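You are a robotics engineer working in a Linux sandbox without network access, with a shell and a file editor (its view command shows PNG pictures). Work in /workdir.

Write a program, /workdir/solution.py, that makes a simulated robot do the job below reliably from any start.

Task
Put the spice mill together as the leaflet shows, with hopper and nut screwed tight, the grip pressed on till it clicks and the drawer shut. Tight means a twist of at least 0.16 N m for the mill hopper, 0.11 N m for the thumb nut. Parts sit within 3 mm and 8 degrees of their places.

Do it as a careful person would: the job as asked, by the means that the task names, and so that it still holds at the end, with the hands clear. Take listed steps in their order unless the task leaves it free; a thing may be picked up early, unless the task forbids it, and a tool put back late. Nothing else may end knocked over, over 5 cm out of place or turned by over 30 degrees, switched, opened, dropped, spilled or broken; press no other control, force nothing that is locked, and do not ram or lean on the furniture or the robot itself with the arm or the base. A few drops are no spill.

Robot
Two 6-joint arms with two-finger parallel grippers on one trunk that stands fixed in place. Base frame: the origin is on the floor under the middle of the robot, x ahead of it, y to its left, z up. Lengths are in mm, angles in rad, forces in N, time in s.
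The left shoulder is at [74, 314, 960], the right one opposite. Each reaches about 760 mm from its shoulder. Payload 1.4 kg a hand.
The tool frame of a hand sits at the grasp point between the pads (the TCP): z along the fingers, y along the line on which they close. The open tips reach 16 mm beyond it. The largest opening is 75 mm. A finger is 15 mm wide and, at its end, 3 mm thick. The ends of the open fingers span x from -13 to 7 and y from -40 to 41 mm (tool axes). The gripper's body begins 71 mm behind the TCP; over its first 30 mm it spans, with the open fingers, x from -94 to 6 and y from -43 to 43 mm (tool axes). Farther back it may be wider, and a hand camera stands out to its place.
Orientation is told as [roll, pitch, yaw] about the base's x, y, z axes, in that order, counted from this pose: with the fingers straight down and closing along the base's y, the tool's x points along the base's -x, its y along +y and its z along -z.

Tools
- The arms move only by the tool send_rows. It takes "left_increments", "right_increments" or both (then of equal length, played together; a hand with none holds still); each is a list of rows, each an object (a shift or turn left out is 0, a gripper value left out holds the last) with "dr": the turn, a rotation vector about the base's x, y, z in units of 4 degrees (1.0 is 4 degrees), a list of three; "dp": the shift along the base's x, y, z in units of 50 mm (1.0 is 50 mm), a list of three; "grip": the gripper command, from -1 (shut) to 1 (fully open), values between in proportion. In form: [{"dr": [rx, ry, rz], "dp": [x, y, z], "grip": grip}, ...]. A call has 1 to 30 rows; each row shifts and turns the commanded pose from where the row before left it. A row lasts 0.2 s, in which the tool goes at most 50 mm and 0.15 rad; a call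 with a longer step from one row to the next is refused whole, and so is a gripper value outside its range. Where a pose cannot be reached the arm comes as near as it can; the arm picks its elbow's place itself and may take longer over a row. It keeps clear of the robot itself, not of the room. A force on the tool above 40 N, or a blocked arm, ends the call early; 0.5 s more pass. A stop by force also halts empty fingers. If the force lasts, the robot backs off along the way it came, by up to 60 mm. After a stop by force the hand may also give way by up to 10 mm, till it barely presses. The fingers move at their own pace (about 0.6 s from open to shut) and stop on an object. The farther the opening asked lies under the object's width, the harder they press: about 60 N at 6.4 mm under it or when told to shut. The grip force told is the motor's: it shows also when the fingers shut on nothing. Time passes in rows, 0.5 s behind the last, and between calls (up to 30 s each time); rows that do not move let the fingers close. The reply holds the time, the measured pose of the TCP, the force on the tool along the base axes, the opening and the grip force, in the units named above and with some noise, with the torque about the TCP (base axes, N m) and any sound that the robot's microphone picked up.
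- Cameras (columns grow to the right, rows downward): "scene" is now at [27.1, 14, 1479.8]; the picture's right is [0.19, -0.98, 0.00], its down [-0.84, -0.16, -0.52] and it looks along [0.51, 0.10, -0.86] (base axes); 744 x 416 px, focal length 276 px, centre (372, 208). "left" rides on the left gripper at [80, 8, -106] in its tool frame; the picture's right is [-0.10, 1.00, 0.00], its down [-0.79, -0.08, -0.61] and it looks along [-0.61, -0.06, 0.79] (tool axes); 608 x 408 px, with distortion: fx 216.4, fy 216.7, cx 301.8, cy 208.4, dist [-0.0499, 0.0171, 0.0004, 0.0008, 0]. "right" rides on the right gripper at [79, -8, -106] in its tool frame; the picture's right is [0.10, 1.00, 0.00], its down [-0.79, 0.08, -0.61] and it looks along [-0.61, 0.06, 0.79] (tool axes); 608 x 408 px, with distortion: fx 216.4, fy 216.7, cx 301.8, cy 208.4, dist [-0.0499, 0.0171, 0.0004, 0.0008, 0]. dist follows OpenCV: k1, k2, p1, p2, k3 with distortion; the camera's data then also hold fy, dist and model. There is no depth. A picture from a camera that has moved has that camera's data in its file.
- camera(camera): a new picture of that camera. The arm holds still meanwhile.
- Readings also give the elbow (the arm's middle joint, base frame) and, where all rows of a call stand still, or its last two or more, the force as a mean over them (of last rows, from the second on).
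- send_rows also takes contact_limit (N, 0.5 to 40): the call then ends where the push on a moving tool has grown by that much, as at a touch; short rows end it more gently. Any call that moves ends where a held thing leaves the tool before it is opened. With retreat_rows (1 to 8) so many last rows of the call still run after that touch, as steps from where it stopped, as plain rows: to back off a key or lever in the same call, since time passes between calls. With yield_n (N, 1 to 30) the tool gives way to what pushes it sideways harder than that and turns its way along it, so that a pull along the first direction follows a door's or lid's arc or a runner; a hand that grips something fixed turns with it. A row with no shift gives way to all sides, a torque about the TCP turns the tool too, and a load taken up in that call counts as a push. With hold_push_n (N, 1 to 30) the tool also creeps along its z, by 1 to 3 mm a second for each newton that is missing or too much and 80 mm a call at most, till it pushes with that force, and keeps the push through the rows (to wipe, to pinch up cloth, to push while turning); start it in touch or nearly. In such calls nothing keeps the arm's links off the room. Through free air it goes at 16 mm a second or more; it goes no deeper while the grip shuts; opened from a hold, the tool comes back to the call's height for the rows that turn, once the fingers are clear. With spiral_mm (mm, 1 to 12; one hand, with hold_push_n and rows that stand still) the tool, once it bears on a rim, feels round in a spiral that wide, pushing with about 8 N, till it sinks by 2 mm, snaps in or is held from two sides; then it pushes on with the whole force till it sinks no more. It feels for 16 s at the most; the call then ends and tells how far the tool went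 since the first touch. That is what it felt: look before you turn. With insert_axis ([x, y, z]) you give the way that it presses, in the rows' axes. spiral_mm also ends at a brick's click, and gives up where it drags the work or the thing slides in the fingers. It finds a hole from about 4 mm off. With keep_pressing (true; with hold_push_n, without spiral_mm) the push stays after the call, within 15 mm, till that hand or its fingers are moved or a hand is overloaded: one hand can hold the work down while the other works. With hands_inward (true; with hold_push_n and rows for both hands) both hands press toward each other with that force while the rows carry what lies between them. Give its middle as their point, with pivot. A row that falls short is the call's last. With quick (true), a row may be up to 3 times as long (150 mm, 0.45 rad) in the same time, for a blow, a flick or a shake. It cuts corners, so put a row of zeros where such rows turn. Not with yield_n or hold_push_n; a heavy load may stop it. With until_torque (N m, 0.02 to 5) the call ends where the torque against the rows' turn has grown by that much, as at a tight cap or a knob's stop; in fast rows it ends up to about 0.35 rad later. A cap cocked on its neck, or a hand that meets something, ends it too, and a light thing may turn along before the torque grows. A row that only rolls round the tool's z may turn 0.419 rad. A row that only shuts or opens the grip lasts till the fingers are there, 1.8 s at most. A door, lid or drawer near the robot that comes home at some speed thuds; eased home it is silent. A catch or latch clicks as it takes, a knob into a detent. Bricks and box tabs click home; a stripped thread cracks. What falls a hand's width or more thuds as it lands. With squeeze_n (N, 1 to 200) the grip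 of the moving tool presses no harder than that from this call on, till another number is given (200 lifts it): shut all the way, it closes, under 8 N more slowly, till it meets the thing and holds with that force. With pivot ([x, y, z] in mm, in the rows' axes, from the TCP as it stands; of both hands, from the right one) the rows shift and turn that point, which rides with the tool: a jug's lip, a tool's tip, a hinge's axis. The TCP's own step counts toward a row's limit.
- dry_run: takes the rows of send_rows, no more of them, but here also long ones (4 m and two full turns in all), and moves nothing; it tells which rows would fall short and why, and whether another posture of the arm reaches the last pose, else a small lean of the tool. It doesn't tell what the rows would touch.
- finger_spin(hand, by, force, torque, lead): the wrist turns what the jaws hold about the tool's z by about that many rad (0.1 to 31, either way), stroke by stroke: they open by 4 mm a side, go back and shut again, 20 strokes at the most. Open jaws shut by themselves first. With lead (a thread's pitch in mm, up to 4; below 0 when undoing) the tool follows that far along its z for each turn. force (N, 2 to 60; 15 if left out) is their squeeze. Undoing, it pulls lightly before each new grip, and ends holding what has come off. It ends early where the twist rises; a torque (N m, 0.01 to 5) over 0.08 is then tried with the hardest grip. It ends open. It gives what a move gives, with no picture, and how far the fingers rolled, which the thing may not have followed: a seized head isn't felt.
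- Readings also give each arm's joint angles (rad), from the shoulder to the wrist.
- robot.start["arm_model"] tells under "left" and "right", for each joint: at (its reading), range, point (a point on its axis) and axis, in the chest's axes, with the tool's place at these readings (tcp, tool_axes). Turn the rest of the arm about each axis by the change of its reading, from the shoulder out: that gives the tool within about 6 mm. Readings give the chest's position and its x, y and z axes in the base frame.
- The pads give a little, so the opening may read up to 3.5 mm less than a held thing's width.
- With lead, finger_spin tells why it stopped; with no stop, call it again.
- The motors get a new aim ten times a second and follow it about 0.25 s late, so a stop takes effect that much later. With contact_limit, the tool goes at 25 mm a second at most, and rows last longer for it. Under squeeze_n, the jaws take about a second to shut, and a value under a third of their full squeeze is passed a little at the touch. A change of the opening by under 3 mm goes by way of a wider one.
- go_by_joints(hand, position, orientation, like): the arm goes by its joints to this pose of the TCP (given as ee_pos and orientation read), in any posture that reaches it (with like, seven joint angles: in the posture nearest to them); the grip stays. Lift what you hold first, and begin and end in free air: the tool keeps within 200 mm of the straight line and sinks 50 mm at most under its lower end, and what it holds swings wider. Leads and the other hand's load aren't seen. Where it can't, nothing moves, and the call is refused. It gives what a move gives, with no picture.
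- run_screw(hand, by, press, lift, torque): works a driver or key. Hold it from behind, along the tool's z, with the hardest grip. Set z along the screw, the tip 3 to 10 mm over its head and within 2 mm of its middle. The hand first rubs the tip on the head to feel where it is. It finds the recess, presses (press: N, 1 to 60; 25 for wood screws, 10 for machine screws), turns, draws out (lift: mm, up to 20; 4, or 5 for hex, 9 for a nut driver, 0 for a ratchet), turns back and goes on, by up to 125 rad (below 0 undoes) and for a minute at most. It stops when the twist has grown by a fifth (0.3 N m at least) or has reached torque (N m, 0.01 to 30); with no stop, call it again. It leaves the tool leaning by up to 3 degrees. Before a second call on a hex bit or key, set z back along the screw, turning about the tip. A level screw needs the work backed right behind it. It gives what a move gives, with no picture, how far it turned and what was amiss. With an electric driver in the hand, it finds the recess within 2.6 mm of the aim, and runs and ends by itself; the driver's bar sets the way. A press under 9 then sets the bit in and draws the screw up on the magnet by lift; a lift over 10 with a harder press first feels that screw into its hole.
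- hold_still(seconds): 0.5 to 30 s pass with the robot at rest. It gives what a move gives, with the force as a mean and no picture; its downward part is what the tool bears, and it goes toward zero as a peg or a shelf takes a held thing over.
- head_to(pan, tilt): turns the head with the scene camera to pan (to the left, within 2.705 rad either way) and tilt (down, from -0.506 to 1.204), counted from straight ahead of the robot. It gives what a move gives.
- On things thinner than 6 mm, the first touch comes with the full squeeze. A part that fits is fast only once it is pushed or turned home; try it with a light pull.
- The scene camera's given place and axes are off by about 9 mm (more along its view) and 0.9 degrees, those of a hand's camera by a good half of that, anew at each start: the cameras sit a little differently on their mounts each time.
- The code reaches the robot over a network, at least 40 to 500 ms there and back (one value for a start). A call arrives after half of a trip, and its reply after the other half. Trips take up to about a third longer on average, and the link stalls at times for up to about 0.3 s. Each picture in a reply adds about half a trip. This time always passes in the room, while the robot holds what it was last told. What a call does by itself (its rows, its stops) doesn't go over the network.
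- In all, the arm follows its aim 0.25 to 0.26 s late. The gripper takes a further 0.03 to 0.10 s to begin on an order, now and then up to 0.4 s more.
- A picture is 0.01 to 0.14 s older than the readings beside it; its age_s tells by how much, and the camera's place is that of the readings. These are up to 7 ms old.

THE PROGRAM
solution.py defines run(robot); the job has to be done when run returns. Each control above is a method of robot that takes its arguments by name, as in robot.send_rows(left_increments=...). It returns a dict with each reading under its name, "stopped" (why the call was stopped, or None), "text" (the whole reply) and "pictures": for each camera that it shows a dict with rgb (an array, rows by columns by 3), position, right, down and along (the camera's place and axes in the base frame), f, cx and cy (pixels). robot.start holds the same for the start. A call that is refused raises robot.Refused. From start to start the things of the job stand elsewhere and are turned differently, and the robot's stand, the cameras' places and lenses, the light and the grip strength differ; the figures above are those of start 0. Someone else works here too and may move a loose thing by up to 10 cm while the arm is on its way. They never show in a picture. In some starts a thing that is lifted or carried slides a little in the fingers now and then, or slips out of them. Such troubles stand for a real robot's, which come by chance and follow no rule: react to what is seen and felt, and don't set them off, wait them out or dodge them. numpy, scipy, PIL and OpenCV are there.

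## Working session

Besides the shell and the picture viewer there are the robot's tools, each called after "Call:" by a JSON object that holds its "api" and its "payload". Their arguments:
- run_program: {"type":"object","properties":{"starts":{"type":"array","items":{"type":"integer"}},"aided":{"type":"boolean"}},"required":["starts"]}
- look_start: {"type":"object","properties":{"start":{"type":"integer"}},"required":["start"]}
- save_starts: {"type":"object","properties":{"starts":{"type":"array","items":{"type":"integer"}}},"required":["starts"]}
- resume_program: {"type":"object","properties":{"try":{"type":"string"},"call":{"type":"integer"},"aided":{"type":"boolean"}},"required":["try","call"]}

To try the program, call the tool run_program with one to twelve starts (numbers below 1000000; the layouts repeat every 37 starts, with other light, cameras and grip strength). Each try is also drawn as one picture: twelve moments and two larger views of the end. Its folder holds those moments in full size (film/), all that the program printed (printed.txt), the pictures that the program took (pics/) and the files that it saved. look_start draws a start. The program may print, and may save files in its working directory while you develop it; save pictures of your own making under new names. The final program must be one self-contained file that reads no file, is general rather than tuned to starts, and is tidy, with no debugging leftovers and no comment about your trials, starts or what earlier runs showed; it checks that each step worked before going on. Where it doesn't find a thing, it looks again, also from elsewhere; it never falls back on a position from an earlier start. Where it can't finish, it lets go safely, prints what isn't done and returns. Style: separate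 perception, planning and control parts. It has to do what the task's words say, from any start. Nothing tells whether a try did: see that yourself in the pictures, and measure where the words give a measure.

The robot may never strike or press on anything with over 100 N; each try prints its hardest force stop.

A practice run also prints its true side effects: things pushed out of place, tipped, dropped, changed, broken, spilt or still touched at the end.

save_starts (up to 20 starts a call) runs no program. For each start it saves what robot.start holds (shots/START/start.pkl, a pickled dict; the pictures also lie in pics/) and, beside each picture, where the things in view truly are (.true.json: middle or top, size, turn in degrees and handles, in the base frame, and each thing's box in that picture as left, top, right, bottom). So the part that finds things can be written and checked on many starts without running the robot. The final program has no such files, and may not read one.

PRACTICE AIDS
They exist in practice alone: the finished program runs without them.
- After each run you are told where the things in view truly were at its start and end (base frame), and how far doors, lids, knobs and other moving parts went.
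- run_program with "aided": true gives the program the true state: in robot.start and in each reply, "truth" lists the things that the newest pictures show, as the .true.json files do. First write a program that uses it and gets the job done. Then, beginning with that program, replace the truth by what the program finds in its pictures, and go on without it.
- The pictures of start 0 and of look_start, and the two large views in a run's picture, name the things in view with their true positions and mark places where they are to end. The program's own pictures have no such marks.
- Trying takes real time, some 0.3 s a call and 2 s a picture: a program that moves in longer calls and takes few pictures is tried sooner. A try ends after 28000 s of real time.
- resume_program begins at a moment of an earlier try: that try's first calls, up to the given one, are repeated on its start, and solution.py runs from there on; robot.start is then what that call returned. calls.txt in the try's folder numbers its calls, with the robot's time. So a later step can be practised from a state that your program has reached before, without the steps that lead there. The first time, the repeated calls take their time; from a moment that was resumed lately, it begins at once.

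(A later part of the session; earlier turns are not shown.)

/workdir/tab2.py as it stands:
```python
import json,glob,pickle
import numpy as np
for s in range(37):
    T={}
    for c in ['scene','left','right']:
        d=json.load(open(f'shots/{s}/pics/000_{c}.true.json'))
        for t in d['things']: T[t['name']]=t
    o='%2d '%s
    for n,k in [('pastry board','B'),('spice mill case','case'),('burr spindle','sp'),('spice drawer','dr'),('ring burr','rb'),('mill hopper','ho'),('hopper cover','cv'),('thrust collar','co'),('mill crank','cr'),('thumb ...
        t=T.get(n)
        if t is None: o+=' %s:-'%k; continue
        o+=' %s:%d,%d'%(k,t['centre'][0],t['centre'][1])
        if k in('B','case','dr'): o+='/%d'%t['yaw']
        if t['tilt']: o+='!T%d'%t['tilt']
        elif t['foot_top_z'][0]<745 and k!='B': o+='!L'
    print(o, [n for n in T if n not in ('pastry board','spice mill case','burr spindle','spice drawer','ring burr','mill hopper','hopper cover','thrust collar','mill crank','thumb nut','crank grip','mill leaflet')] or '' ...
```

```bash
cd /workdir; cat dev/mfit.py; cat dev/m_all.py; cat dev/m_fing.py
```

```text
import sys; sys.path.insert(0,'/workdir/src'); sys.path.insert(0,'/workdir/dev')
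from p1_math import *
from sv import load,tile
from scipy.spatial import cKDTree
np.set_printoptions(precision=2,suppress=True,linewidth=170)
class Cam:
    def __init__(s,p):
        s.rgb=p['rgb'].astype(np.float32);s.f=np.array([p['f'],p.get('fy',p['f'])]);s.c=np.array([p['cx'],p['cy']])+OFF
        s.dist=np.array(p.get('dist',np.zeros(5)),float);s.K=np.array([[s.f[0],0,s.c[0]],[0,s.f[1],s.c[1]],[0,0,1]])
        s.pose=pose(p['position'],Rotation.from_matrix(np.array([p['right'],p['down'],p['along']]).T).as_matrix())
    def proj(s,P):
        x,y=(P[...,:2]/P[...,2:]).T;r=x*x+y*y;k1,k2,p1,p2,_=s.dist;g=1+r*(k1+k2*r)
        return np.stack([x*g+2*p1*x*y+p2*(r+2*x*x),y*g+p1*(r+2*y*y)+2*p2*x*y],-1)*s.f+s.c
    def rays(s,uv):
        u=cv2.undistortPoints(uv.reshape(-1,1,2).astype(float),s.K,s.dist)[:,0];return unit(np.c_[u,np.ones(len(u))])
OFF=0.0
def samples(cam,shape,M,px=2.5,occ=()):
    eye=inv(M)[:3,3];sp=px*norm(apply(M,shape.middle))/cam.f[0]
    E=[e for so in shape.solids for e in so.edges(eye,sp)]
    P,Tn,N=[np.vstack([e[k] for e in E]) for k in range(3)]
    Pc=apply(M,P);k=Pc[:,2]>15;P,Tn,N,Pc=P[k],Tn[k],N[k],Pc[k]
    uv=cam.proj(Pc);h,w=cam.rgb.shape[:2]
    k=(uv[:,0]>4)&(uv[:,0]<w-5)&(uv[:,1]>4)&(uv[:,1]<h-5)&(norm(Pc[:,:2],axis=1)<2*Pc[:,2]);P,Tn,N,Pc,uv=P[k],Tn[k],N[k],Pc[k],uv[k]
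    Q=Pc;things=[(shape,M)]+list(occ)
    d,_,_,_=cast(things,unit(Q));k=d>norm(Q,axis=1)-0.3;P,Tn,Pc,uv=P[k],Tn[k],Pc[k],uv[k]
    if not len(P): return P,uv,uv
    t=unit(cam.proj(apply(M,P+0.1*Tn))-uv);n=t[:,::-1]*[1,-1]
    da,na,ma,oa=cast(things,cam.rays(uv+0.8*n));db,nb,mb,ob=cast(things,cam.rays(uv-0.8*n))
    with np.errstate(all='ignore'):
        k=((ma!=mb)|((na*nb).sum(1)<0.8)|(np.abs(da-db)>6))&(oa<=0)&(ob<=0)
    return P[k],uv[k],n[k]
def peaks(cam,uv,n,L):
    s=np.arange(-L-1,L+1.01,0.5);t=n[:,::-1]*[1,-1]
    pr=0
    for o in(-1,0,1):
        g=(uv[:,None]+s[None,:,None]*n[:,None]+o*t[:,None]).astype(np.float32)
        pr=pr+cv2.remap(cam.rgb,g[...,0],g[...,1],cv2.INTER_CUBIC,borderMode=cv2.BORDER_REPLICATE)/3
    pr=ndimage.gaussian_filter1d(pr,1.0,axis=1)
    g=norm(pr[:,2:]-pr[:,:-2],axis=2)/np.sqrt(3);br=pr[:,1:-1].mean(2);s=s[1:-1]
    a,b,c=g[:,:-2],g[:,1:-1],g[:,2:]
    pk=(b>a)&(b>=c);off=np.where(pk,0.25*(a-c)/np.minimum(a-2*b+c,-1e-6),0)
    st=b/(0.04*br[:,1:-1]+2.5);st=np.where(pk,st**2/(1+st**2),0)
    return s[1:-1]+off,st*np.minimum(1,b/b.max(1,keepdims=True)*2)
def step(M,x,c): 
    return shifted(turned(M,x[3:],c),x[:3])
def jac(cam,Pc,n,c):
    uv=cam.proj(Pc);G=np.stack([((cam.proj(Pc+0.01*e)-uv)*n).sum(1)/0.01 for e in np.eye(3)],1)
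    return np.c_[G,np.cross(Pc-c,G)]
def search(cam,shape,M,R=16,occ=()):
    P,uv,n=samples(cam,shape,M,occ=occ)
    g=cv2.GaussianBlur(cam.rgb,(0,0),1.0);gx=cv2.Sobel(g,-1,1,0)/8;gy=cv2.Sobel(g,-1,0,1)/8;br=0.04*g.mean(2,keepdims=True)+2.5
    pad=lambda a:np.pad(a,((R+1,R+1),(R+1,R+1),(0,0)))
    gx,gy=pad(gx/br),pad(gy/br);S=0
    for (u,v),m in zip(uv.round().astype(int),n):
        a=gx[v+1:v+2*R+2,u+1:u+2*R+2];b=gy[v+1:v+2*R+2,u+1:u+2*R+2]
        e=((a*m[0]+b*m[1])**2).mean(2);S=S+e/(1+(a*a+b*b).mean(2))
    S=cv2.GaussianBlur(S,(0,0),0.8)
    dv,du=np.array(np.unravel_index(S.argmax(),S.shape))-R
    c=apply(M,shape.middle);u0=cam.proj(c[None]);r=cam.rays(u0+[du,dv])[0]
    return turned(M,swing(unit(c),r),np.zeros(3))
def fit(cam,shape,M,sig=(4,3,2,1.5,1,0.8,0.7),occ=(),sp=8,sr=0.06):
    M0=M;x0=np.zeros(6)
    for s_ in sig:
        P,uv,n=samples(cam,shape,M,occ=occ);d,st=peaks(cam,uv,n,int(2.5*s_+1.5));c=apply(M,shape.middle)
        J=jac(cam,apply(M,P),n,c);x=np.zeros(6);I=np.diag([sp**-2.]*3+[sr**-2.]*3)
        for it in range(6):
            r=d-(J@x)[:,None];w=st*np.exp(-r*r/2/s_**2);W=w.sum(1);m=(w*d).sum(1)/(W+1e-9);W=W/(W+0.15)/s_**2/3
            x=np.linalg.solve(J.T@(J*W[:,None])+I,J.T@(W*m)-I@x0)
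        M=step(M,x,c);x0+=x
    return M,(W*s_**2*3).mean()
def draw(cam,shape,M,sc=3,half=None,occ=(),extra=()):
    P,uv,n=samples(cam,shape,M,px=3,occ=occ)
    lo=np.maximum(uv.min(0)-8,0).astype(int);hi=(uv.max(0)+8).astype(int)
    im=cam.rgb[lo[1]:hi[1],lo[0]:hi[0],::-1];sc=half/max(im.shape[:2]) if half else sc
    im=(255*(im/255)**0.7).astype(np.uint8);im=cv2.resize(im,None,fx=sc,fy=sc,interpolation=cv2.INTER_CUBIC)
    for u in (uv-lo+0.5)*sc-0.5: cv2.circle(im,tuple((u*16).astype(int)),14,(0,255,0),-1,cv2.LINE_AA,4)
    return im[::-1,::-1].copy()
def fitdims(build,dims,views,free,iters=5,prior=2.0,sig=(2,1.5,1,0.8,0.7),occ=lambda i:()):
    """views: list of [cam,M]"""
    d0=dict(dims)
    for s_ in sig:
        sh=build(dims);alt=[build({**dims,k:dims[k]+0.05}) for k in free]
        H=np.eye(len(free))/prior**2;g=np.array([d0[k]-dims[k] for k in free])/prior**2
        for i,v in enumerate(views):
            cam=v[0];v[1],_=fit(cam,sh,v[1],sig=(s_,s_),occ=occ(i));M=v[1]
            P,uv,n=samples(cam,sh,M,occ=occ(i));d,st=peaks(cam,uv,n,int(2.5*s_+1.5))
            w=st*np.exp(-d*d/2/s_**2);W=w.sum(1);m=(w*d).sum(1)/(W+1e-9);W=W/(W+0.15)/s_**2/3
            J=jac(cam,apply(M,P),n,apply(M,sh.middle));eye=inv(M)[:3,3];D=[]
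            def dense(s):
                E=[e for so in s.solids for e in so.edges(eye,0.25)];return np.vstack([e[0] for e in E]),np.vstack([e[1] for e in E])
            def near(s):
                Q,Tq=dense(s);j=cKDTree(Q).query(P)[1];return Q[j]+Tq[j]*((P-Q[j])*Tq[j]).sum(1)[:,None]
            Q0=near(sh)
            for a in alt: D.append((((near(a)-Q0)@M[:3,:3].T)*J[:,:3]).sum(1)/0.05)
            D=np.array(D).T;A=J.T@(J*W[:,None])+np.diag([1e-2]*3+[100]*3);B=J.T@(D*W[:,None]);Ai=np.linalg.inv(A)
            H+=D.T@(D*W[:,None])-B.T@Ai@B;g+=D.T@(W*m)-B.T@Ai@(J.T@(W*m))
        x=np.linalg.solve(H,g)
        for k,dx in zip(free,x): dims[k]+=1.3*np.clip(dx,-1.5,1.5)
    sd=np.sqrt(np.diag(np.linalg.inv(H)))
    print(' '.join('%s=%.2f(%.2f)'%(k,dims[k],s) for k,s in zip(free,sd)))
    return dims
def truepose(d,name,shape):
    t=d['truth'][name];R=rot(Z*np.radians(t['yaw']));c=np.array(t['centre'],float)
    M=pose(c-R@shape.middle,R)
    if t['tilt']==0: M[2,3]=t['foot_top_z'][0]-shape.low[2]
    return M
def fingers(gap,h):
    so=[]
    for s in(-1,1):
        so.append(Hull([[x,s*(gap/2+y),z] for x,z,t in((9,18,5),(-9,18,5),(9,-71,33),(-80,-71,33),(-80,-55,28)) for y in(-2,t)],9))
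    so.append(box((-94,0),(-55,55),(-200,-66),9))
    y=8 if h=='left' else -8;k=-0.098 if h=='left' else 0.098
    C=pose([80,y,-106],Rotation.from_matrix(np.array([[k,.995,0],[-.787,k*.79,-.613],[-.61,k*.61,.79]]).T).as_matrix())
    return [(Shape(*so),inv(C))]
from mfit import *
def case(d):
    c=d['bev']
    base=Hull([[sx*(d['bx']-a),(d['bb']-b if sy>0 else b-d['bf']),z] for sx in(-1,1) for sy in(-1,1) for a,b,z in((c,c,d['z0']),(0,c,c+d['z0']),(c,0,c+d['z0']),(0,c,d['bh']-c),(c,0,d['bh']-c),(c,c,d['bh']))],1)
    ys=(-d['l'],d['l'])
    return Shape(base,
      box((-d['w'],-d['o']),ys,(d['bh'],d['h']),2),box((d['o'],d['w']),ys,(d['bh'],d['h']),2),
      box((-d['o'],d['o']),ys,(d['oh'],d['h']),2),box((-d['o'],d['o']),(d['back'],d['l']),(d['bh'],d['oh']),2),
      box((-d['t'],d['t']),(-d['tf'],d['tf']),(d['h'],d['th']),2),
      Lathe([(d['hole'],d['th']),(d['ro'],d['th']),(d['ro'],d['sh']),(d['ri'],d['sh']),(d['ri'],d['fl']),(d['hole'],d['fl'])],1))
def ring(d): return Shape(Lathe([(d['rb'],0),(d['r'],0),(d['r'],d['h']),(d['ri'],d['h'])],1))
def hopper(d): return Shape(Lathe([(d['rs'],0),(d['rb'],0),(d['rb'],d['hb']),(d['r'],d['hb']+0.5),(d['r'],d['h']),(d['ri'],d['h']),(d['ri'],d['f1']),(d['rh'],d['f2']),(d['rh'],d['f3']),(d['rs'],d['f3'])],1))
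def cover(d): return Shape(Lathe([(d['hole'],0),(d['rp'],0),(d['rp'],d['hp']),(d['r'],d['hp']),(d['r'],d['h1']),(d['rb'],d['h2']),(d['rb'],d['h']),(d['hole'],d['h'])],1))
def collar(d): return Shape(Lathe([(d['hole'],0),(d['r'],0),(d['r'],d['h']),(d['hole'],d['h'])],1))
def nut(d): return Shape(Lathe([(3.5,0),(d['r'],0),(d['r'],d['h1']),(d['r2'],d['h2']),(0,d['h']),(0,10),(3.5,10)],1))
def grip(d): return Shape(Lathe([(4,0),(d['rs'],0),(d['rs'],d['hs']),(d['r'],d['h0']),(d['r'],d['h1']),(d['r2'],d['h2']),(0,d['h']),(0,17),(4,17)],1))
def crank(d):
    q=d['sq'];L=d['L'];r=d['r']
    return Shape(Lathe([(0,0),(r,0),(r,d['h']),(0,d['h'])],1),box((-q,q),(-q,q),(1,d['h']+0.05),2),box((r-2,L-d['r2']+2),(-d['w'],d['w']),(d['a0'],d['a1']),1),
       Lathe([(0,d['e0']),(d['r2'],d['e0']),(d['r2'],d['e1']),(0,d['e1'])],1,pose([L,0,0])),Lathe([(0,d['e1']),(d['rp'],d['e1']),(d['rp'],d['hp']),(0,d['hp'])],3,pose([L,0,0])))
def drawer(d):
    w,t,L,h=d['w'],d['t'],d['L'],d['h'];f=d['f']
    return Shape(box((-w,-w+t),(0,L),(0,h),1),box((w-t,w),(0,L),(0,h),1),box((-w+t,w-t),(0,d['t0']),(0,h),1),box((-w+t,w-t),(L-t,L),(0,h),1),box((-w+t,w-t),(d['t0'],L-t),(0,d['fl']),1),
       box((-d['fw'],d['fw']),(-f,0),(0,d['fh']),2),Lathe([(0,0),(d['ks'],0),(d['ks'],d['k0']),(d['kr'],d['k1']),(d['kr'],d['k2']),(d['ke'],d['k3']),(0,d['k3'])],3,pose([0,-f,d['kz']],rot(X*np.pi/2))))
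def spindle(d):
    q=d['sq'];b=d['b']
    return Shape(Lathe([(0,d['z0']),(d['rc'],d['z0']),(d['rc'],d['zc0']),(d['rt'],d['zc']),(d['r'],d['zc']),(d['r'],d['zs']),(0,d['zs'])],1),box((-q,q),(-q,q),(d['zs'],d['zq']),1),Lathe([(0,d['zq']),(d['rth'],d['zq']),(d['rth'],113),(0,113)],1),box((-b,b),(-b,b),(d['b0'],d['z0']),2))
A,B='007_start31','007_start32'
JOBS={
'case':('spice mill case',case,dict(bev=1.4,bx=70,bf=76,bb=64,z0=1,bh=12,w=52,o=29.6,l=52,h=66.5,oh=52,back=44,t=58,tf=58,th=76,ro=24.7,ri=21.6,fl=77,hole=3.4,sh=88),['bev','sh','t'],[(A,[10,11,12,14,15,16,37,38,39]),(B,[9,10,11,12,13,14,38,39,40,41,42])]),
'ring':('ring burr',ring,dict(r=21,h=24,ri=17.5,rb=16),['r'],[(A,[17,18]),(B,[15,16])]),
'hopper':('mill hopper',hopper,dict(r=29,h=50,ri=25.5,rb=28.5,hb=18,f1=32,f2=26,f3=14,rh=18,rs=25),['r','rs'],[(A,[28,29,30]),(B,[25,26,27])]),
'cover':('hopper cover',cover,dict(r=29,h=21,hole=5.5,rp=25,hp=5,h1=8,h2=10,rb=11),['r','h'],[(A,[22,23,24]),(B,[19,20,21])]),
'collar':('thrust collar',collar,dict(r=14.6,h=11,hole=5.5),['r'],[(B,[22,23,24])]),
'nut':('thumb nut',nut,dict(r=11.6,h=21,h1=14.5,r2=8.5,h2=19),['r'],[(B,[28,29,30])]),
'grip':('crank grip',grip,dict(r=14,h=39,rs=9,hs=21,h0=24,h1=33,r2=7,h2=37.5),['r'],[(A,[48,49,50]),(B,[49,50,51])]),
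'crank':('mill crank',crank,dict(L=70,r=11,h=14,sq=3.9,r2=10,w=6,a0=2,a1=11,e0=1,e1=12,rp=3.8,hp=28),['r'],[(B,[46,47,48])]),
'drawer':('spice drawer',drawer,dict(w=27,t=4,t0=4,L=90,h=38,fl=4,f=7,fw=29,fh=44,ks=4,k0=8,k1=10,k2=16,k3=20,kr=9,ke=6,kz=22),['fw'],[(A,[40,41]),(B,[43,44,45])]),
'spindle':('burr spindle',spindle,dict(z0=8,rc=14,zc0=10,rt=7.5,zc=28,r=5.3,zs=90,sq=3.6,zq=103,rth=3,b=22,b0=-6),['b0'],[(A,[19,20,21]),(B,[17,18])]),
}
if __name__=='__main__':
  ims=[]
  for key in sys.argv[2:]:
    name,build,dims,fixed,src=JOBS[key];sh=build(dims);V=[];O=[]
    for run,idx in src:
        for i in idx:
            d=load(run,i);cam=Cam(d['pic']);W=truepose(d,name,sh);occ=fingers(75,d['cam'])
            if key=='spindle': W[2,3]=758
            M=inv(cam.pose)@W;best=None;c=apply(M,sh.middle)
            for k in (0.88,0.94,1,1.06,1.12):
              for r in ([0,0,0],[0,0,.07],[0,0,-.07]):
                M1=turned(M,r,c);M1=shifted(M1,c*(k-1));M1=search(cam,sh,M1,occ=occ,R=45 if key!='case' else 20);M1,q=fit(cam,sh,M1,sig=(3,3,2,1.5),occ=occ,sp=10,sr=0.06)
                if best is None or q>best[0]: best=q,M1
            V.append([cam,best[1]]);O.append(occ)
    print(key)
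    for rep in range(2): dims=fitdims(build,dims,V,[k for k in dims if k not in fixed],sig=[(3,2,2,2,1.5,1.5),(1.2,1,1,.8,.7)][rep],occ=lambda i:O[i],prior=2)
    sh=build(dims)
    ims+=[draw(V[i][0],sh,V[i][1],half=290,occ=O[i]) for i in range(len(V))][-5:] if key!='case' else []
  tile(ims,5,sys.argv[1])
from mfit import *
import pickle
def hand(d,gap):
    so=[]
    zs=[d['z0'],d['z1'],-20,-48]
    for s in(-1,1):
        lv=[[(d['xf%d'%i],s*(gap/2+d['y%d'%i]),z),(d['xb%d'%i],s*(gap/2+d['y%d'%i]),z),(d['xf%d'%i],s*(gap/2+d['t%d'%i]),z),(d['xb%d'%i],s*(gap/2+d['t0']),z)] for i,z in enumerate(zs)]
        for a,b in zip(lv,lv[1:]): so.append(Hull(a+b,1))
    return Shape(*so)
dims=dict(z0=16,z1=2,xf0=6,xf1=6,xf2=6,xf3=6,xb0=-2,xb1=-13,xb2=-31,xb3=-58,y0=0,y1=0,y2=0,y3=0,t0=2.5,t1=6,t2=14,t3=24)
def mount(h):
    k=-0.098 if h=='left' else 0.098
    return pose([79.6,-k*81,-105.9],rot(Z*-k)@rot(Y*-0.6595)@np.array([[0,-1,0],[1,0,0],[0,0,1.]]))
def silh(cam,sh,M):
    P,uv,n=samples(cam,sh,M,px=2)
    a=cast([(sh,M)],cam.rays(uv+n))[3];b=cast([(sh,M)],cam.rays(uv-n))[3]
    k=(a!=b)&(P[:,2]>-45);return P[k],uv[k],n[k]
if __name__=='__main__':
    from kin import pread
    for h in('left','right'):
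        Ms=[]
        for s in range(37):
            d=pickle.load(open(f'../shots/{s}/start.pkl','rb'));Ms.append(inv(pread(d,h))@Cam(d['pictures'][h]).pose)
        print(np.mean(Ms,0)[:3].round(4).tolist(),np.abs(np.mean(Ms,0)-mount(h)).max())
    G=[]
    for run,h,idx in (('007_start31','left',range(1,6)),('007_start31','right',range(31,36)),('007_start32','left',range(1,6)),('007_start32','right',range(31,36))):
        G.append([h,inv(mount(h)),[(Cam(load(run,i)['pic']),load(run,i)['read'][h+'_finger_gap']) for i in list(idx)[:4]]])
    print([g for c,g in G[0][2]])
    for s in range(37):
        d=pickle.load(open(f'../shots/{s}/start.pkl','rb'))
        for h in('left','right'): G.append([h,inv(mount(h)),[(Cam(d['pictures'][h]),d[h+'_finger_gap'])]])
    free=[k for k in dims if k not in('z1',)];d0=dict(dims)
    for it,s_ in enumerate((6,5,4,3,2,2,1.5,1,1,.8,.7,.7)):
        H=np.eye(len(free))/9;g=np.array([d0[k]-dims[k] for k in free])/9;cache={};res=[]
        for grp in G:
            h,M,views=grp;N=inv(mount(h));c=inv(N)@[0,0,0,1];c=np.zeros(3);JJ=[];DD=[];WW=[];mm=[]
            for cam,gap in views:
                gap=round(gap)
                if gap not in cache:
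                    def dense(s):
                        E=[e for so in s.solids for e in so.edges(0,0.25)];Q=np.vstack([e[0] for e in E]);return Q,np.vstack([e[1] for e in E]),cKDTree(Q)
                    cache[gap]=hand(dims,gap),dense(hand(dims,gap)),[dense(hand({**dims,k:dims[k]+.05},gap)) for k in free]
                sh,de,al=cache[gap];P,uv,n=silh(cam,sh,M);d,st=peaks(cam,uv,n,int(2.5*s_+1.5))
                w=st*np.exp(-d*d/2/s_**2);W=w.sum(1);m=(w*d).sum(1)/(W+1e-9);W=W/(W+0.15)/s_**2/3
                J=jac(cam,apply(M,P),n,c)
                def near(e):
                    Q,Tq,t=e;j=t.query(P)[1];return Q[j]+Tq[j]*((P-Q[j])*Tq[j]).sum(1)[:,None]
                Q0=near(de);DD.append(np.array([(((near(a)-Q0)@M[:3,:3].T)*J[:,:3]).sum(1)/.05 for a in al]).T);JJ.append(J);WW.append(W);mm.append(m)
            J,D,W,m=np.vstack(JJ),np.vstack(DD),np.hstack(WW),np.hstack(mm);E=M@inv(N);x0=np.r_[E[:3,3],rotvec(E)];I=np.diag([3.**-2]*3+[0.005**-2]*3)
            A=J.T@(J*W[:,None])+I;B=J.T@(D*W[:,None]);Ai=np.linalg.inv(A);b=J.T@(W*m)-I@x0
            H+=D.T@(D*W[:,None])-B.T@Ai@B;g+=D.T@(W*m)-B.T@Ai@b;res.append((Ai,B,b,x0,np.sqrt((W*m*m).sum()/W.sum())))
        x=np.linalg.solve(H,g)*(it>1)
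        for k,dx in zip(free,x): dims[k]+=dx
        for grp,(Ai,B,b,_,_) in zip(G,res): grp[1]=step(grp[1],Ai@(b-B@x),np.zeros(3))
    print({k:round(float(v),2) for k,v in dims.items()})
    X0=np.array([r[3] for r in res]);print(X0.mean(0),X0.std(0),np.degrees(X0.std(0)[3:]),np.median([r[4] for r in res]));print(X0[:4]);print(X0[4+62:4+66])
    tile([draw(c,hand(dims,g),G[k][1],half=480) for k in(0,1) for c,g in G[k][2][::3]]+[draw(G[k][2][0][0],hand(dims,75),G[k][1],half=480) for k in (8,15)],3,'../v/a.png')
```

```bash
cd /workdir; cat solution.py | head -120; cat dev/sv.py; cat dev/m_arm2.py; python3 tab2.py | head -100
```

```text
import sys; sys.path.insert(0,'/workdir/dev')
from ex import *
def run(robot):
    D=Cal(robot,13);h='right';A=D.axis();c=D.where('spice drawer',h)
    G=inv(T(np.eye(3),np.r_[c[0]+58.5,c[1],c[2]-22]))@D.true(h)
    F=A+[-52,0,12.5]
    def to(x,y,z,a,step=3):
        D.lin(h,T(rz(a),F+[x,y,z])@G,step=step);E=D.true(h)@inv(G);print((x,y,z,a),E[:3,3]-F,np.degrees(lg(E[:3,:3])),D.r[h+'_ft_force'])
    to(-13,4,-1,0.17);to(-1,4,-1,0.17);to(1,-7,-1,0.17);D.where('spice drawer',h);to(4,-6,-1,0.08);to(6,-5,-1,0);to(12,-3,-1,0);D.where('spice drawer',h)
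    to(25,0,0,0);to(50,0,0,0);c=D.where('spice drawer',h)
    if c[0]<390: return
    D.grip(h,72);D.shift(h,[-55,0,10.]);c=D.where('spice drawer',h);D.grip(h,0,squeeze_n=20)
    M=gp(np.r_[c[0]-58.5-10,A[1],752+35],0,0.7,14);D.lin(h,M)
    for k in range(12):
        D.shift(h,[6.,0,0]);D.say(h,'push')
        if k%3==2: D.where('spice drawer',h)
    D.shift(h,[-60,0,30.]);D.where('spice drawer',h)
import sys,pickle,cv2,numpy as np
# sv.py out cols scale crop(run:idx[,idx]) ; crop = full | N (half size, centred on the tagged thing) | x,y,w,h
def load(run,i): return pickle.load(open(f'/workdir/runs/{run}/snap_{i:03d}.pkl','rb'))
def proj(p,X):
    C=np.array([p['right'],p['down'],p['along']]);x=C@(np.array(X)-p['position']);u=x[:2]/x[2]
    if 'dist' in p: r=u@u;u=u*(1+p['dist'][0]*r+p['dist'][1]*r*r)
    return u*p['f']+[p['cx'],p['cy']]
def tile(ims,cols,out):
    H=max(i.shape[0] for i in ims);W=max(i.shape[1] for i in ims)
    rows=(len(ims)+cols-1)//cols
    M=np.zeros((rows*H,cols*W,3),np.uint8)
    for k,i in enumerate(ims): M[k//cols*H:k//cols*H+i.shape[0],k%cols*W:k%cols*W+i.shape[1]]=i
    cv2.imwrite(out,M)
if __name__=='__main__':
    out,cols,sc,crop=sys.argv[1],int(sys.argv[2]),float(sys.argv[3]),sys.argv[4]
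    ims=[]
    for a in sys.argv[5:]:
        run,idx=a.split(':')
        L=[]
        for t in idx.split(','):
            L+=list(range(int(t.split('-')[0]),int(t.split('-')[-1])+1))
        for i in L:
            d=load(run,i);im=d['pic']['rgb'][:,:,::-1]
            if ',' in crop:
                x,y,w,h=map(int,crop.split(','));im=im[y:y+h,x:x+w]
            elif crop!='full':
                n=int(crop);tag=d['tag'] if d['tag']!='case' else 'spice mill case'
                u=proj(d['pic'],d['truth'][tag]['centre']).astype(int)
                u=np.clip(u,n,np.array(im.shape[1::-1])-n);im=im[u[1]-n:u[1]+n,u[0]-n:u[0]+n]
            if d['cam']!='scene': im=im[::-1,::-1]
            im=(255*(im/255.)**0.8).astype(np.uint8)
            im=cv2.resize(im,None,fx=sc,fy=sc,interpolation=cv2.INTER_CUBIC if sc>1 else cv2.INTER_AREA)
            cv2.putText(im,f'{i} {d["tag"]}',(4,14),0,0.5,(0,255,255),1);ims.append(im)
    tile(ims,cols,out)
from mfit import *
import pickle,kin
from m_fing import mount
from scipy.optimize import least_squares
R=pickle.load(open('arm.pkl','rb'))
def frames(h,q):
    a,q2,q3,q4,ph,ps=q;rz,ry,rx=kin.rz,kin.ry,kin.rx;A=rz(a);B=kin.BASE[h]
    s=np.array([20.,0,0]);e=s+ry(q2)@[0,0,264];j4=e+ry(q2+q3-np.pi/2)@[245,0,60];th=q2+q3+q4-np.pi;w=j4+ry(th)@[0,0,-74]
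    Rr=ry(th)@rx(ph)@rz(ps)@kin.DOWN
    pts=np.array([B,B+A@s,B+A@e,B+A@j4,B+A@w,B+A@w]);ax=np.array([Z,A@Y,A@Y,A@Y,A@ry(th)@X,A@ry(th)@rx(ph)@Z])
    coms=[(1.0,B+A@(s+e)/2,1),(0.8,B+A@(e+j4)/2,2),(0.4,B+A@(j4+w)/2,3),(0.35,B+A@w,4),(0.7,B+A@(w+Rr@[15,0,60]),5)]
    tau=np.array([sum(m*9.81e-3*np.cross(c-pts[j],-Z)@ax[j] for m,c,k in coms if k>=j) for j in range(6)])
    return pts,ax,tau
def model(r,dq):
    h=r['h'];P=kin.pread(r['read'],h);q=kin.ik(h,P)
    return kin.fk(h,q+dq)
for r in R:
    h=r['h'];r['P']=kin.pread(r['read'],h);r['P']=r['cam']@inv(mount(h));r['q_']=kin.ik(h,r['P']);r['tau']=frames(h,r['q_'])[2];r['dq']=kin.ik(h,r['cmd'][h])-r['q_']
    r['L']=np.linalg.cholesky(r['H']).T
def resid(G,x,feat):
    out=[];raw=[]
    Mt=None
    for r in G:
        h=r['h'];dq=x[:6].copy()
        if feat: dq+=feat(r,x[15:])
        C=kin.fk(h,r['q_']+dq)@mount(h)@pose(x[6:9],rot(x[9:12]))
        W=shifted(turned(r['W'],Z*x[14],r['W'][:3,3]),[x[12],x[13],0])
        M=inv(C)@W;c=r['c'];cm=apply(M@inv(r['M']),c)
        e=np.r_[cm-c,rotvec(M@inv(r['M']))];raw.append(e)
        out.append(e/np.r_[[1.0]*3,[0.005]*3])
    return np.array(out),np.array(raw)
def fitg(G,feat=None,n=0,sig=1):
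    pri=np.r_[[.05]*6,3,3,6,[.006]*3,.4,.4,.005,np.ones(n)*sig]
    f=lambda x:np.r_[resid(G,x*pri,feat)[0].ravel(),x]
    s=least_squares(f,np.zeros(len(pri)),loss='soft_l1',f_scale=2);x=s.x*pri;raw=resid(G,x,feat)[1]
    return x,raw
if __name__=='__main__':
  for run in('009_start3','009_start13','009_start9','009_start34'):
    for h in('left','right'):
        G=[r for r in R if r['run']==run and r['h']==h and r['q']>0.62]
        print(run,h,len(G))
        for name,feat,n in(('off',None,0),('grav',lambda r,k:k*r['tau'],6),('grav+lash',lambda r,k:k[:6]*r['tau']+k[6:]*np.tanh(r['dq']/0.002),12)):
            x,raw=fitg(G,feat,n,0.02)
            print('  %-10s'%name,'rms',raw.std(0)[:3],np.degrees(raw.std(0)[3:]),'| off',np.degrees(x[:6]),'mount',x[6:9],np.degrees(x[9:12]),'k',np.degrees(x[15:]))
 0  B:- case:469,102/-90 sp:514,262 dr:375,-104/106 rb:568,323 ho:397,443!T16 cv:573,419 co:273,277 cr:427,-213 nu:500,-77 gr:585,-146 
 1  B:424,173/-90 case:469,173/-90 sp:514,333 dr:340,23/-90 rb:424,320 ho:435,429 cv:321,482 co:361,301 cr:507,-33 nu:346,238 gr:310,-142 
 2  B:466,-77/-89 case:511,-76/-89 sp:554,84 dr:357,-409/-40!T13 rb:349,216 ho:433,104 cv:356,-29 co:471,181 cr:576,-267 nu:343,-117 gr:464,-304 
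 3  B:354,102/-90 case:399,102/-90 sp:444,262 dr:300,-2/-133 rb:249,407 ho:294,352 cv:421,350 co:245,223 cr:429,-68 nu:390,-218 gr:243,-30 
 4  B:424,31/-90 case:469,31/-90 sp:514,191 dr:355,-150/74 rb:508,340 ho:431,238 cv:355,175 co:508,424!L cr:571,-189 nu:462,-284 gr:467,-212 
 5  B:466,63/-90 case:511,63/-90 sp:556,223 dr:407,-132/38 rb:593,373 ho:512,303 cv:346,176 co:452,416!L cr:544,-128 nu:531,-240 gr:360,-197 
 6  B:460,66/-90 case:505,66/-90 sp:550,226 dr:375,-84/-90 rb:337,370 ho:448,239 cv:385,172 co:492,396!T33 cr:525,-127 nu:381,-276!L gr:506,-221 
 7  B:424,31/-90 case:469,31/-90 sp:514,191 dr:507,-304/130!T10 rb:292,268 ho:366,221 cv:464,365!T20 co:377,358!T43 cr:329,96 nu:337,-301!L gr:424,-167 
 8  B:460,-4/-90 case:505,-4/-90 sp:550,156 dr:576,-238/2 rb:337,34 ho:451,296 cv:534,252 co:452,135 cr:455,-361!L nu:406,-109 gr:363,-136 
 9  B:389,-4/-90 case:365,-126/42 sp:479,156 dr:474,-322/61 rb:423,328!T26 ho:299,50 cv:501,235 co:359,177 cr:339,-362!T8 nu:261,-214 gr:497,-185 
10  B:424,-40/-90 case:469,-40/-90 sp:514,120 dr:426,-224/-113 rb:465,217 ho:342,248 cv:340,78 co:399,330!L cr:538,-302 nu:403,-310 gr:396,-392!T78 
11  B:458,134/-90 case:417,16/61 sp:548,294 dr:540,-194/148!T10 rb:530,363 ho:403,449 cv:428,240 co:360,127 cr:625,-98 nu:401,-149 gr:318,-120 
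12  B:424,31/-90 case:469,31/-90 sp:514,191 dr:335,-100/71 rb:416,243 ho:344,338 cv:463,375!T15 co:314,157 cr:393,-314!T11 nu:288,-176 gr:497,-274 
13  B:424,31/-90 case:469,31/-90 sp:514,191 dr:333,-90/-77 rb:457,233 ho:420,314 cv:367,203 co:320,313 cr:535,-211 nu:493,-129 gr:404,-273 
14  B:460,-4/-90 case:505,-4/-90 sp:550,156 dr:357,-110/150 rb:329,282 ho:530,284 cv:476,192 co:396,330!T90 cr:598,-264 nu:444,-223 gr:372,-413!T78 
15  B:460,66/-90 case:505,66/-90 sp:550,226 dr:384,-74/47 rb:454,253 ho:339,307 cv:398,190 co:319,145 cr:550,-192 nu:528,-272!L gr:395,-349!T78 
16  B:429,98/-90 case:474,98/-90 sp:519,258 dr:344,-52/-90 rb:333,428!T30 ho:436,436!T17 cv:455,309 co:373,353 cr:346,173 nu:497,-206 gr:460,-247!L 
17  B:393,207/-90 case:438,207/-90 sp:483,367 dr:316,59/-173 rb:522,475 ho:390,520 cv:276,446 co:261,139 cr:527,26 nu:458,-149!T180 gr:292,256 
18  B:424,31/-90 case:469,31/-90 sp:514,191 dr:363,-120/-45 rb:361,373!T18 ho:556,344 cv:326,138 co:281,320 cr:521,-168 nu:363,-252 gr:402,-321!L 
19  B:354,173/-90 case:399,173/-90 sp:444,333 dr:248,32/48 rb:275,486 ho:278,319 cv:375,513!T16 co:238,258 cr:396,-17 nu:298,-103 gr:221,193 
20  B:460,-4/-90 case:505,-4/-90 sp:550,156 dr:389,-347/145!T8 rb:394,301 ho:636,305!T17 cv:336,104 co:374,-88 cr:532,-302 nu:472,-259 gr:309,-29 
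21  B:460,137/-90 case:505,137/-90 sp:550,297 dr:438,-52/47 rb:619,390 ho:512,379 cv:359,241 co:463,505!L cr:416,-207!T10 nu:379,82 gr:539,-134 
22  B:389,66/-90 case:434,66/-90 sp:479,226 dr:327,-43/-124 rb:506,384 ho:385,398!T23 cv:369,216 co:272,206 cr:504,-148 nu:397,-240 gr:412,-143 
23  B:424,173/-90 case:469,173/-90 sp:514,333 dr:346,-51/14 rb:434,437 ho:301,483 cv:586,479 co:286,278 cr:533,-137 nu:432,-172!T90 gr:327,-169!L 
24  B:460,66/-90 case:505,66/-90 sp:550,226 dr:384,-96/154 rb:332,187 ho:445,358 cv:364,274 co:638,329!T37 cr:518,-270!L nu:315,29 gr:602,-172 
25  B:530,-4/-90 case:575,-4/-90 sp:620,156 dr:694,-252/52 rb:535,247 ho:576,328!T22 cv:425,175 co:379,-25 cr:433,-340!T38 nu:385,-234 gr:530,-303 
26  B:392,137/-89 case:437,137/-89 sp:479,298 dr:294,-37/-121 rb:489,364 ho:341,320 cv:401,476!T17 co:433,327 cr:520,-114 nu:279,-209!L gr:252,180 
27  B:424,102/-90 case:469,102/-90 sp:514,262 dr:478,-235/163!T9 rb:484,380 ho:378,396 cv:404,252 co:433,335 cr:406,-158 nu:556,-105 gr:274,117 
28  B:- case:469,173/-90 sp:514,333 dr:424,-53/20 rb:539,455 ho:459,519!T14 cv:404,323 co:342,279 cr:529,-129 nu:555,-80 gr:273,-62 
29  B:389,137/-90 case:434,137/-90 sp:479,297 dr:304,-13/-90 rb:395,452 ho:363,286 cv:267,363 co:272,260 cr:495,-146 nu:516,-42 gr:470,-62 
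30  B:460,66/-90 case:505,66/-90 sp:550,226 dr:380,-66/-17 rb:583,294 ho:436,267 cv:366,146 co:378,225 cr:431,-226 nu:313,-182 gr:610,-163 
31  B:460,137/-90 case:505,137/-90 sp:550,297 dr:558,-65/-165 rb:552,487!L ho:472,414 cv:394,292 co:383,471!T90 cr:350,-195!T17 nu:422,-211!T90 gr:522,-165 
32  B:495,31/-90 case:540,31/-90 sp:585,191 dr:396,-145/35 rb:628,335 ho:411,342 cv:517,227 co:354,40 cr:471,-224 nu:407,102 gr:564,-272 
33  B:389,-75/-90 case:434,-75/-90 sp:479,85 dr:299,-404/-58!T14 rb:537,228 ho:398,145 cv:301,231 co:289,-29 cr:462,-410!T44 nu:474,-225 gr:269,-120 
34  B:389,66/-90 case:434,66/-90 sp:479,226 dr:345,-87/-127 rb:356,224 ho:473,370 cv:260,127 co:403,283 cr:434,-272!L nu:344,-289!L gr:472,-204 
35  B:390,62/-90 case:435,61/-90 sp:481,221 dr:320,-86/-160 rb:477,397!T22 ho:421,332 cv:299,138 co:568,352!T47 cr:509,-231 nu:289,-238 gr:389,-269!L 
36  B:460,-4/-90 case:505,-4/-90 sp:550,156 dr:407,-154/-145 rb:380,305 ho:473,193 cv:357,80 co:556,297 cr:525,-339!T12 nu:325,-251 gr:546,-188 
```

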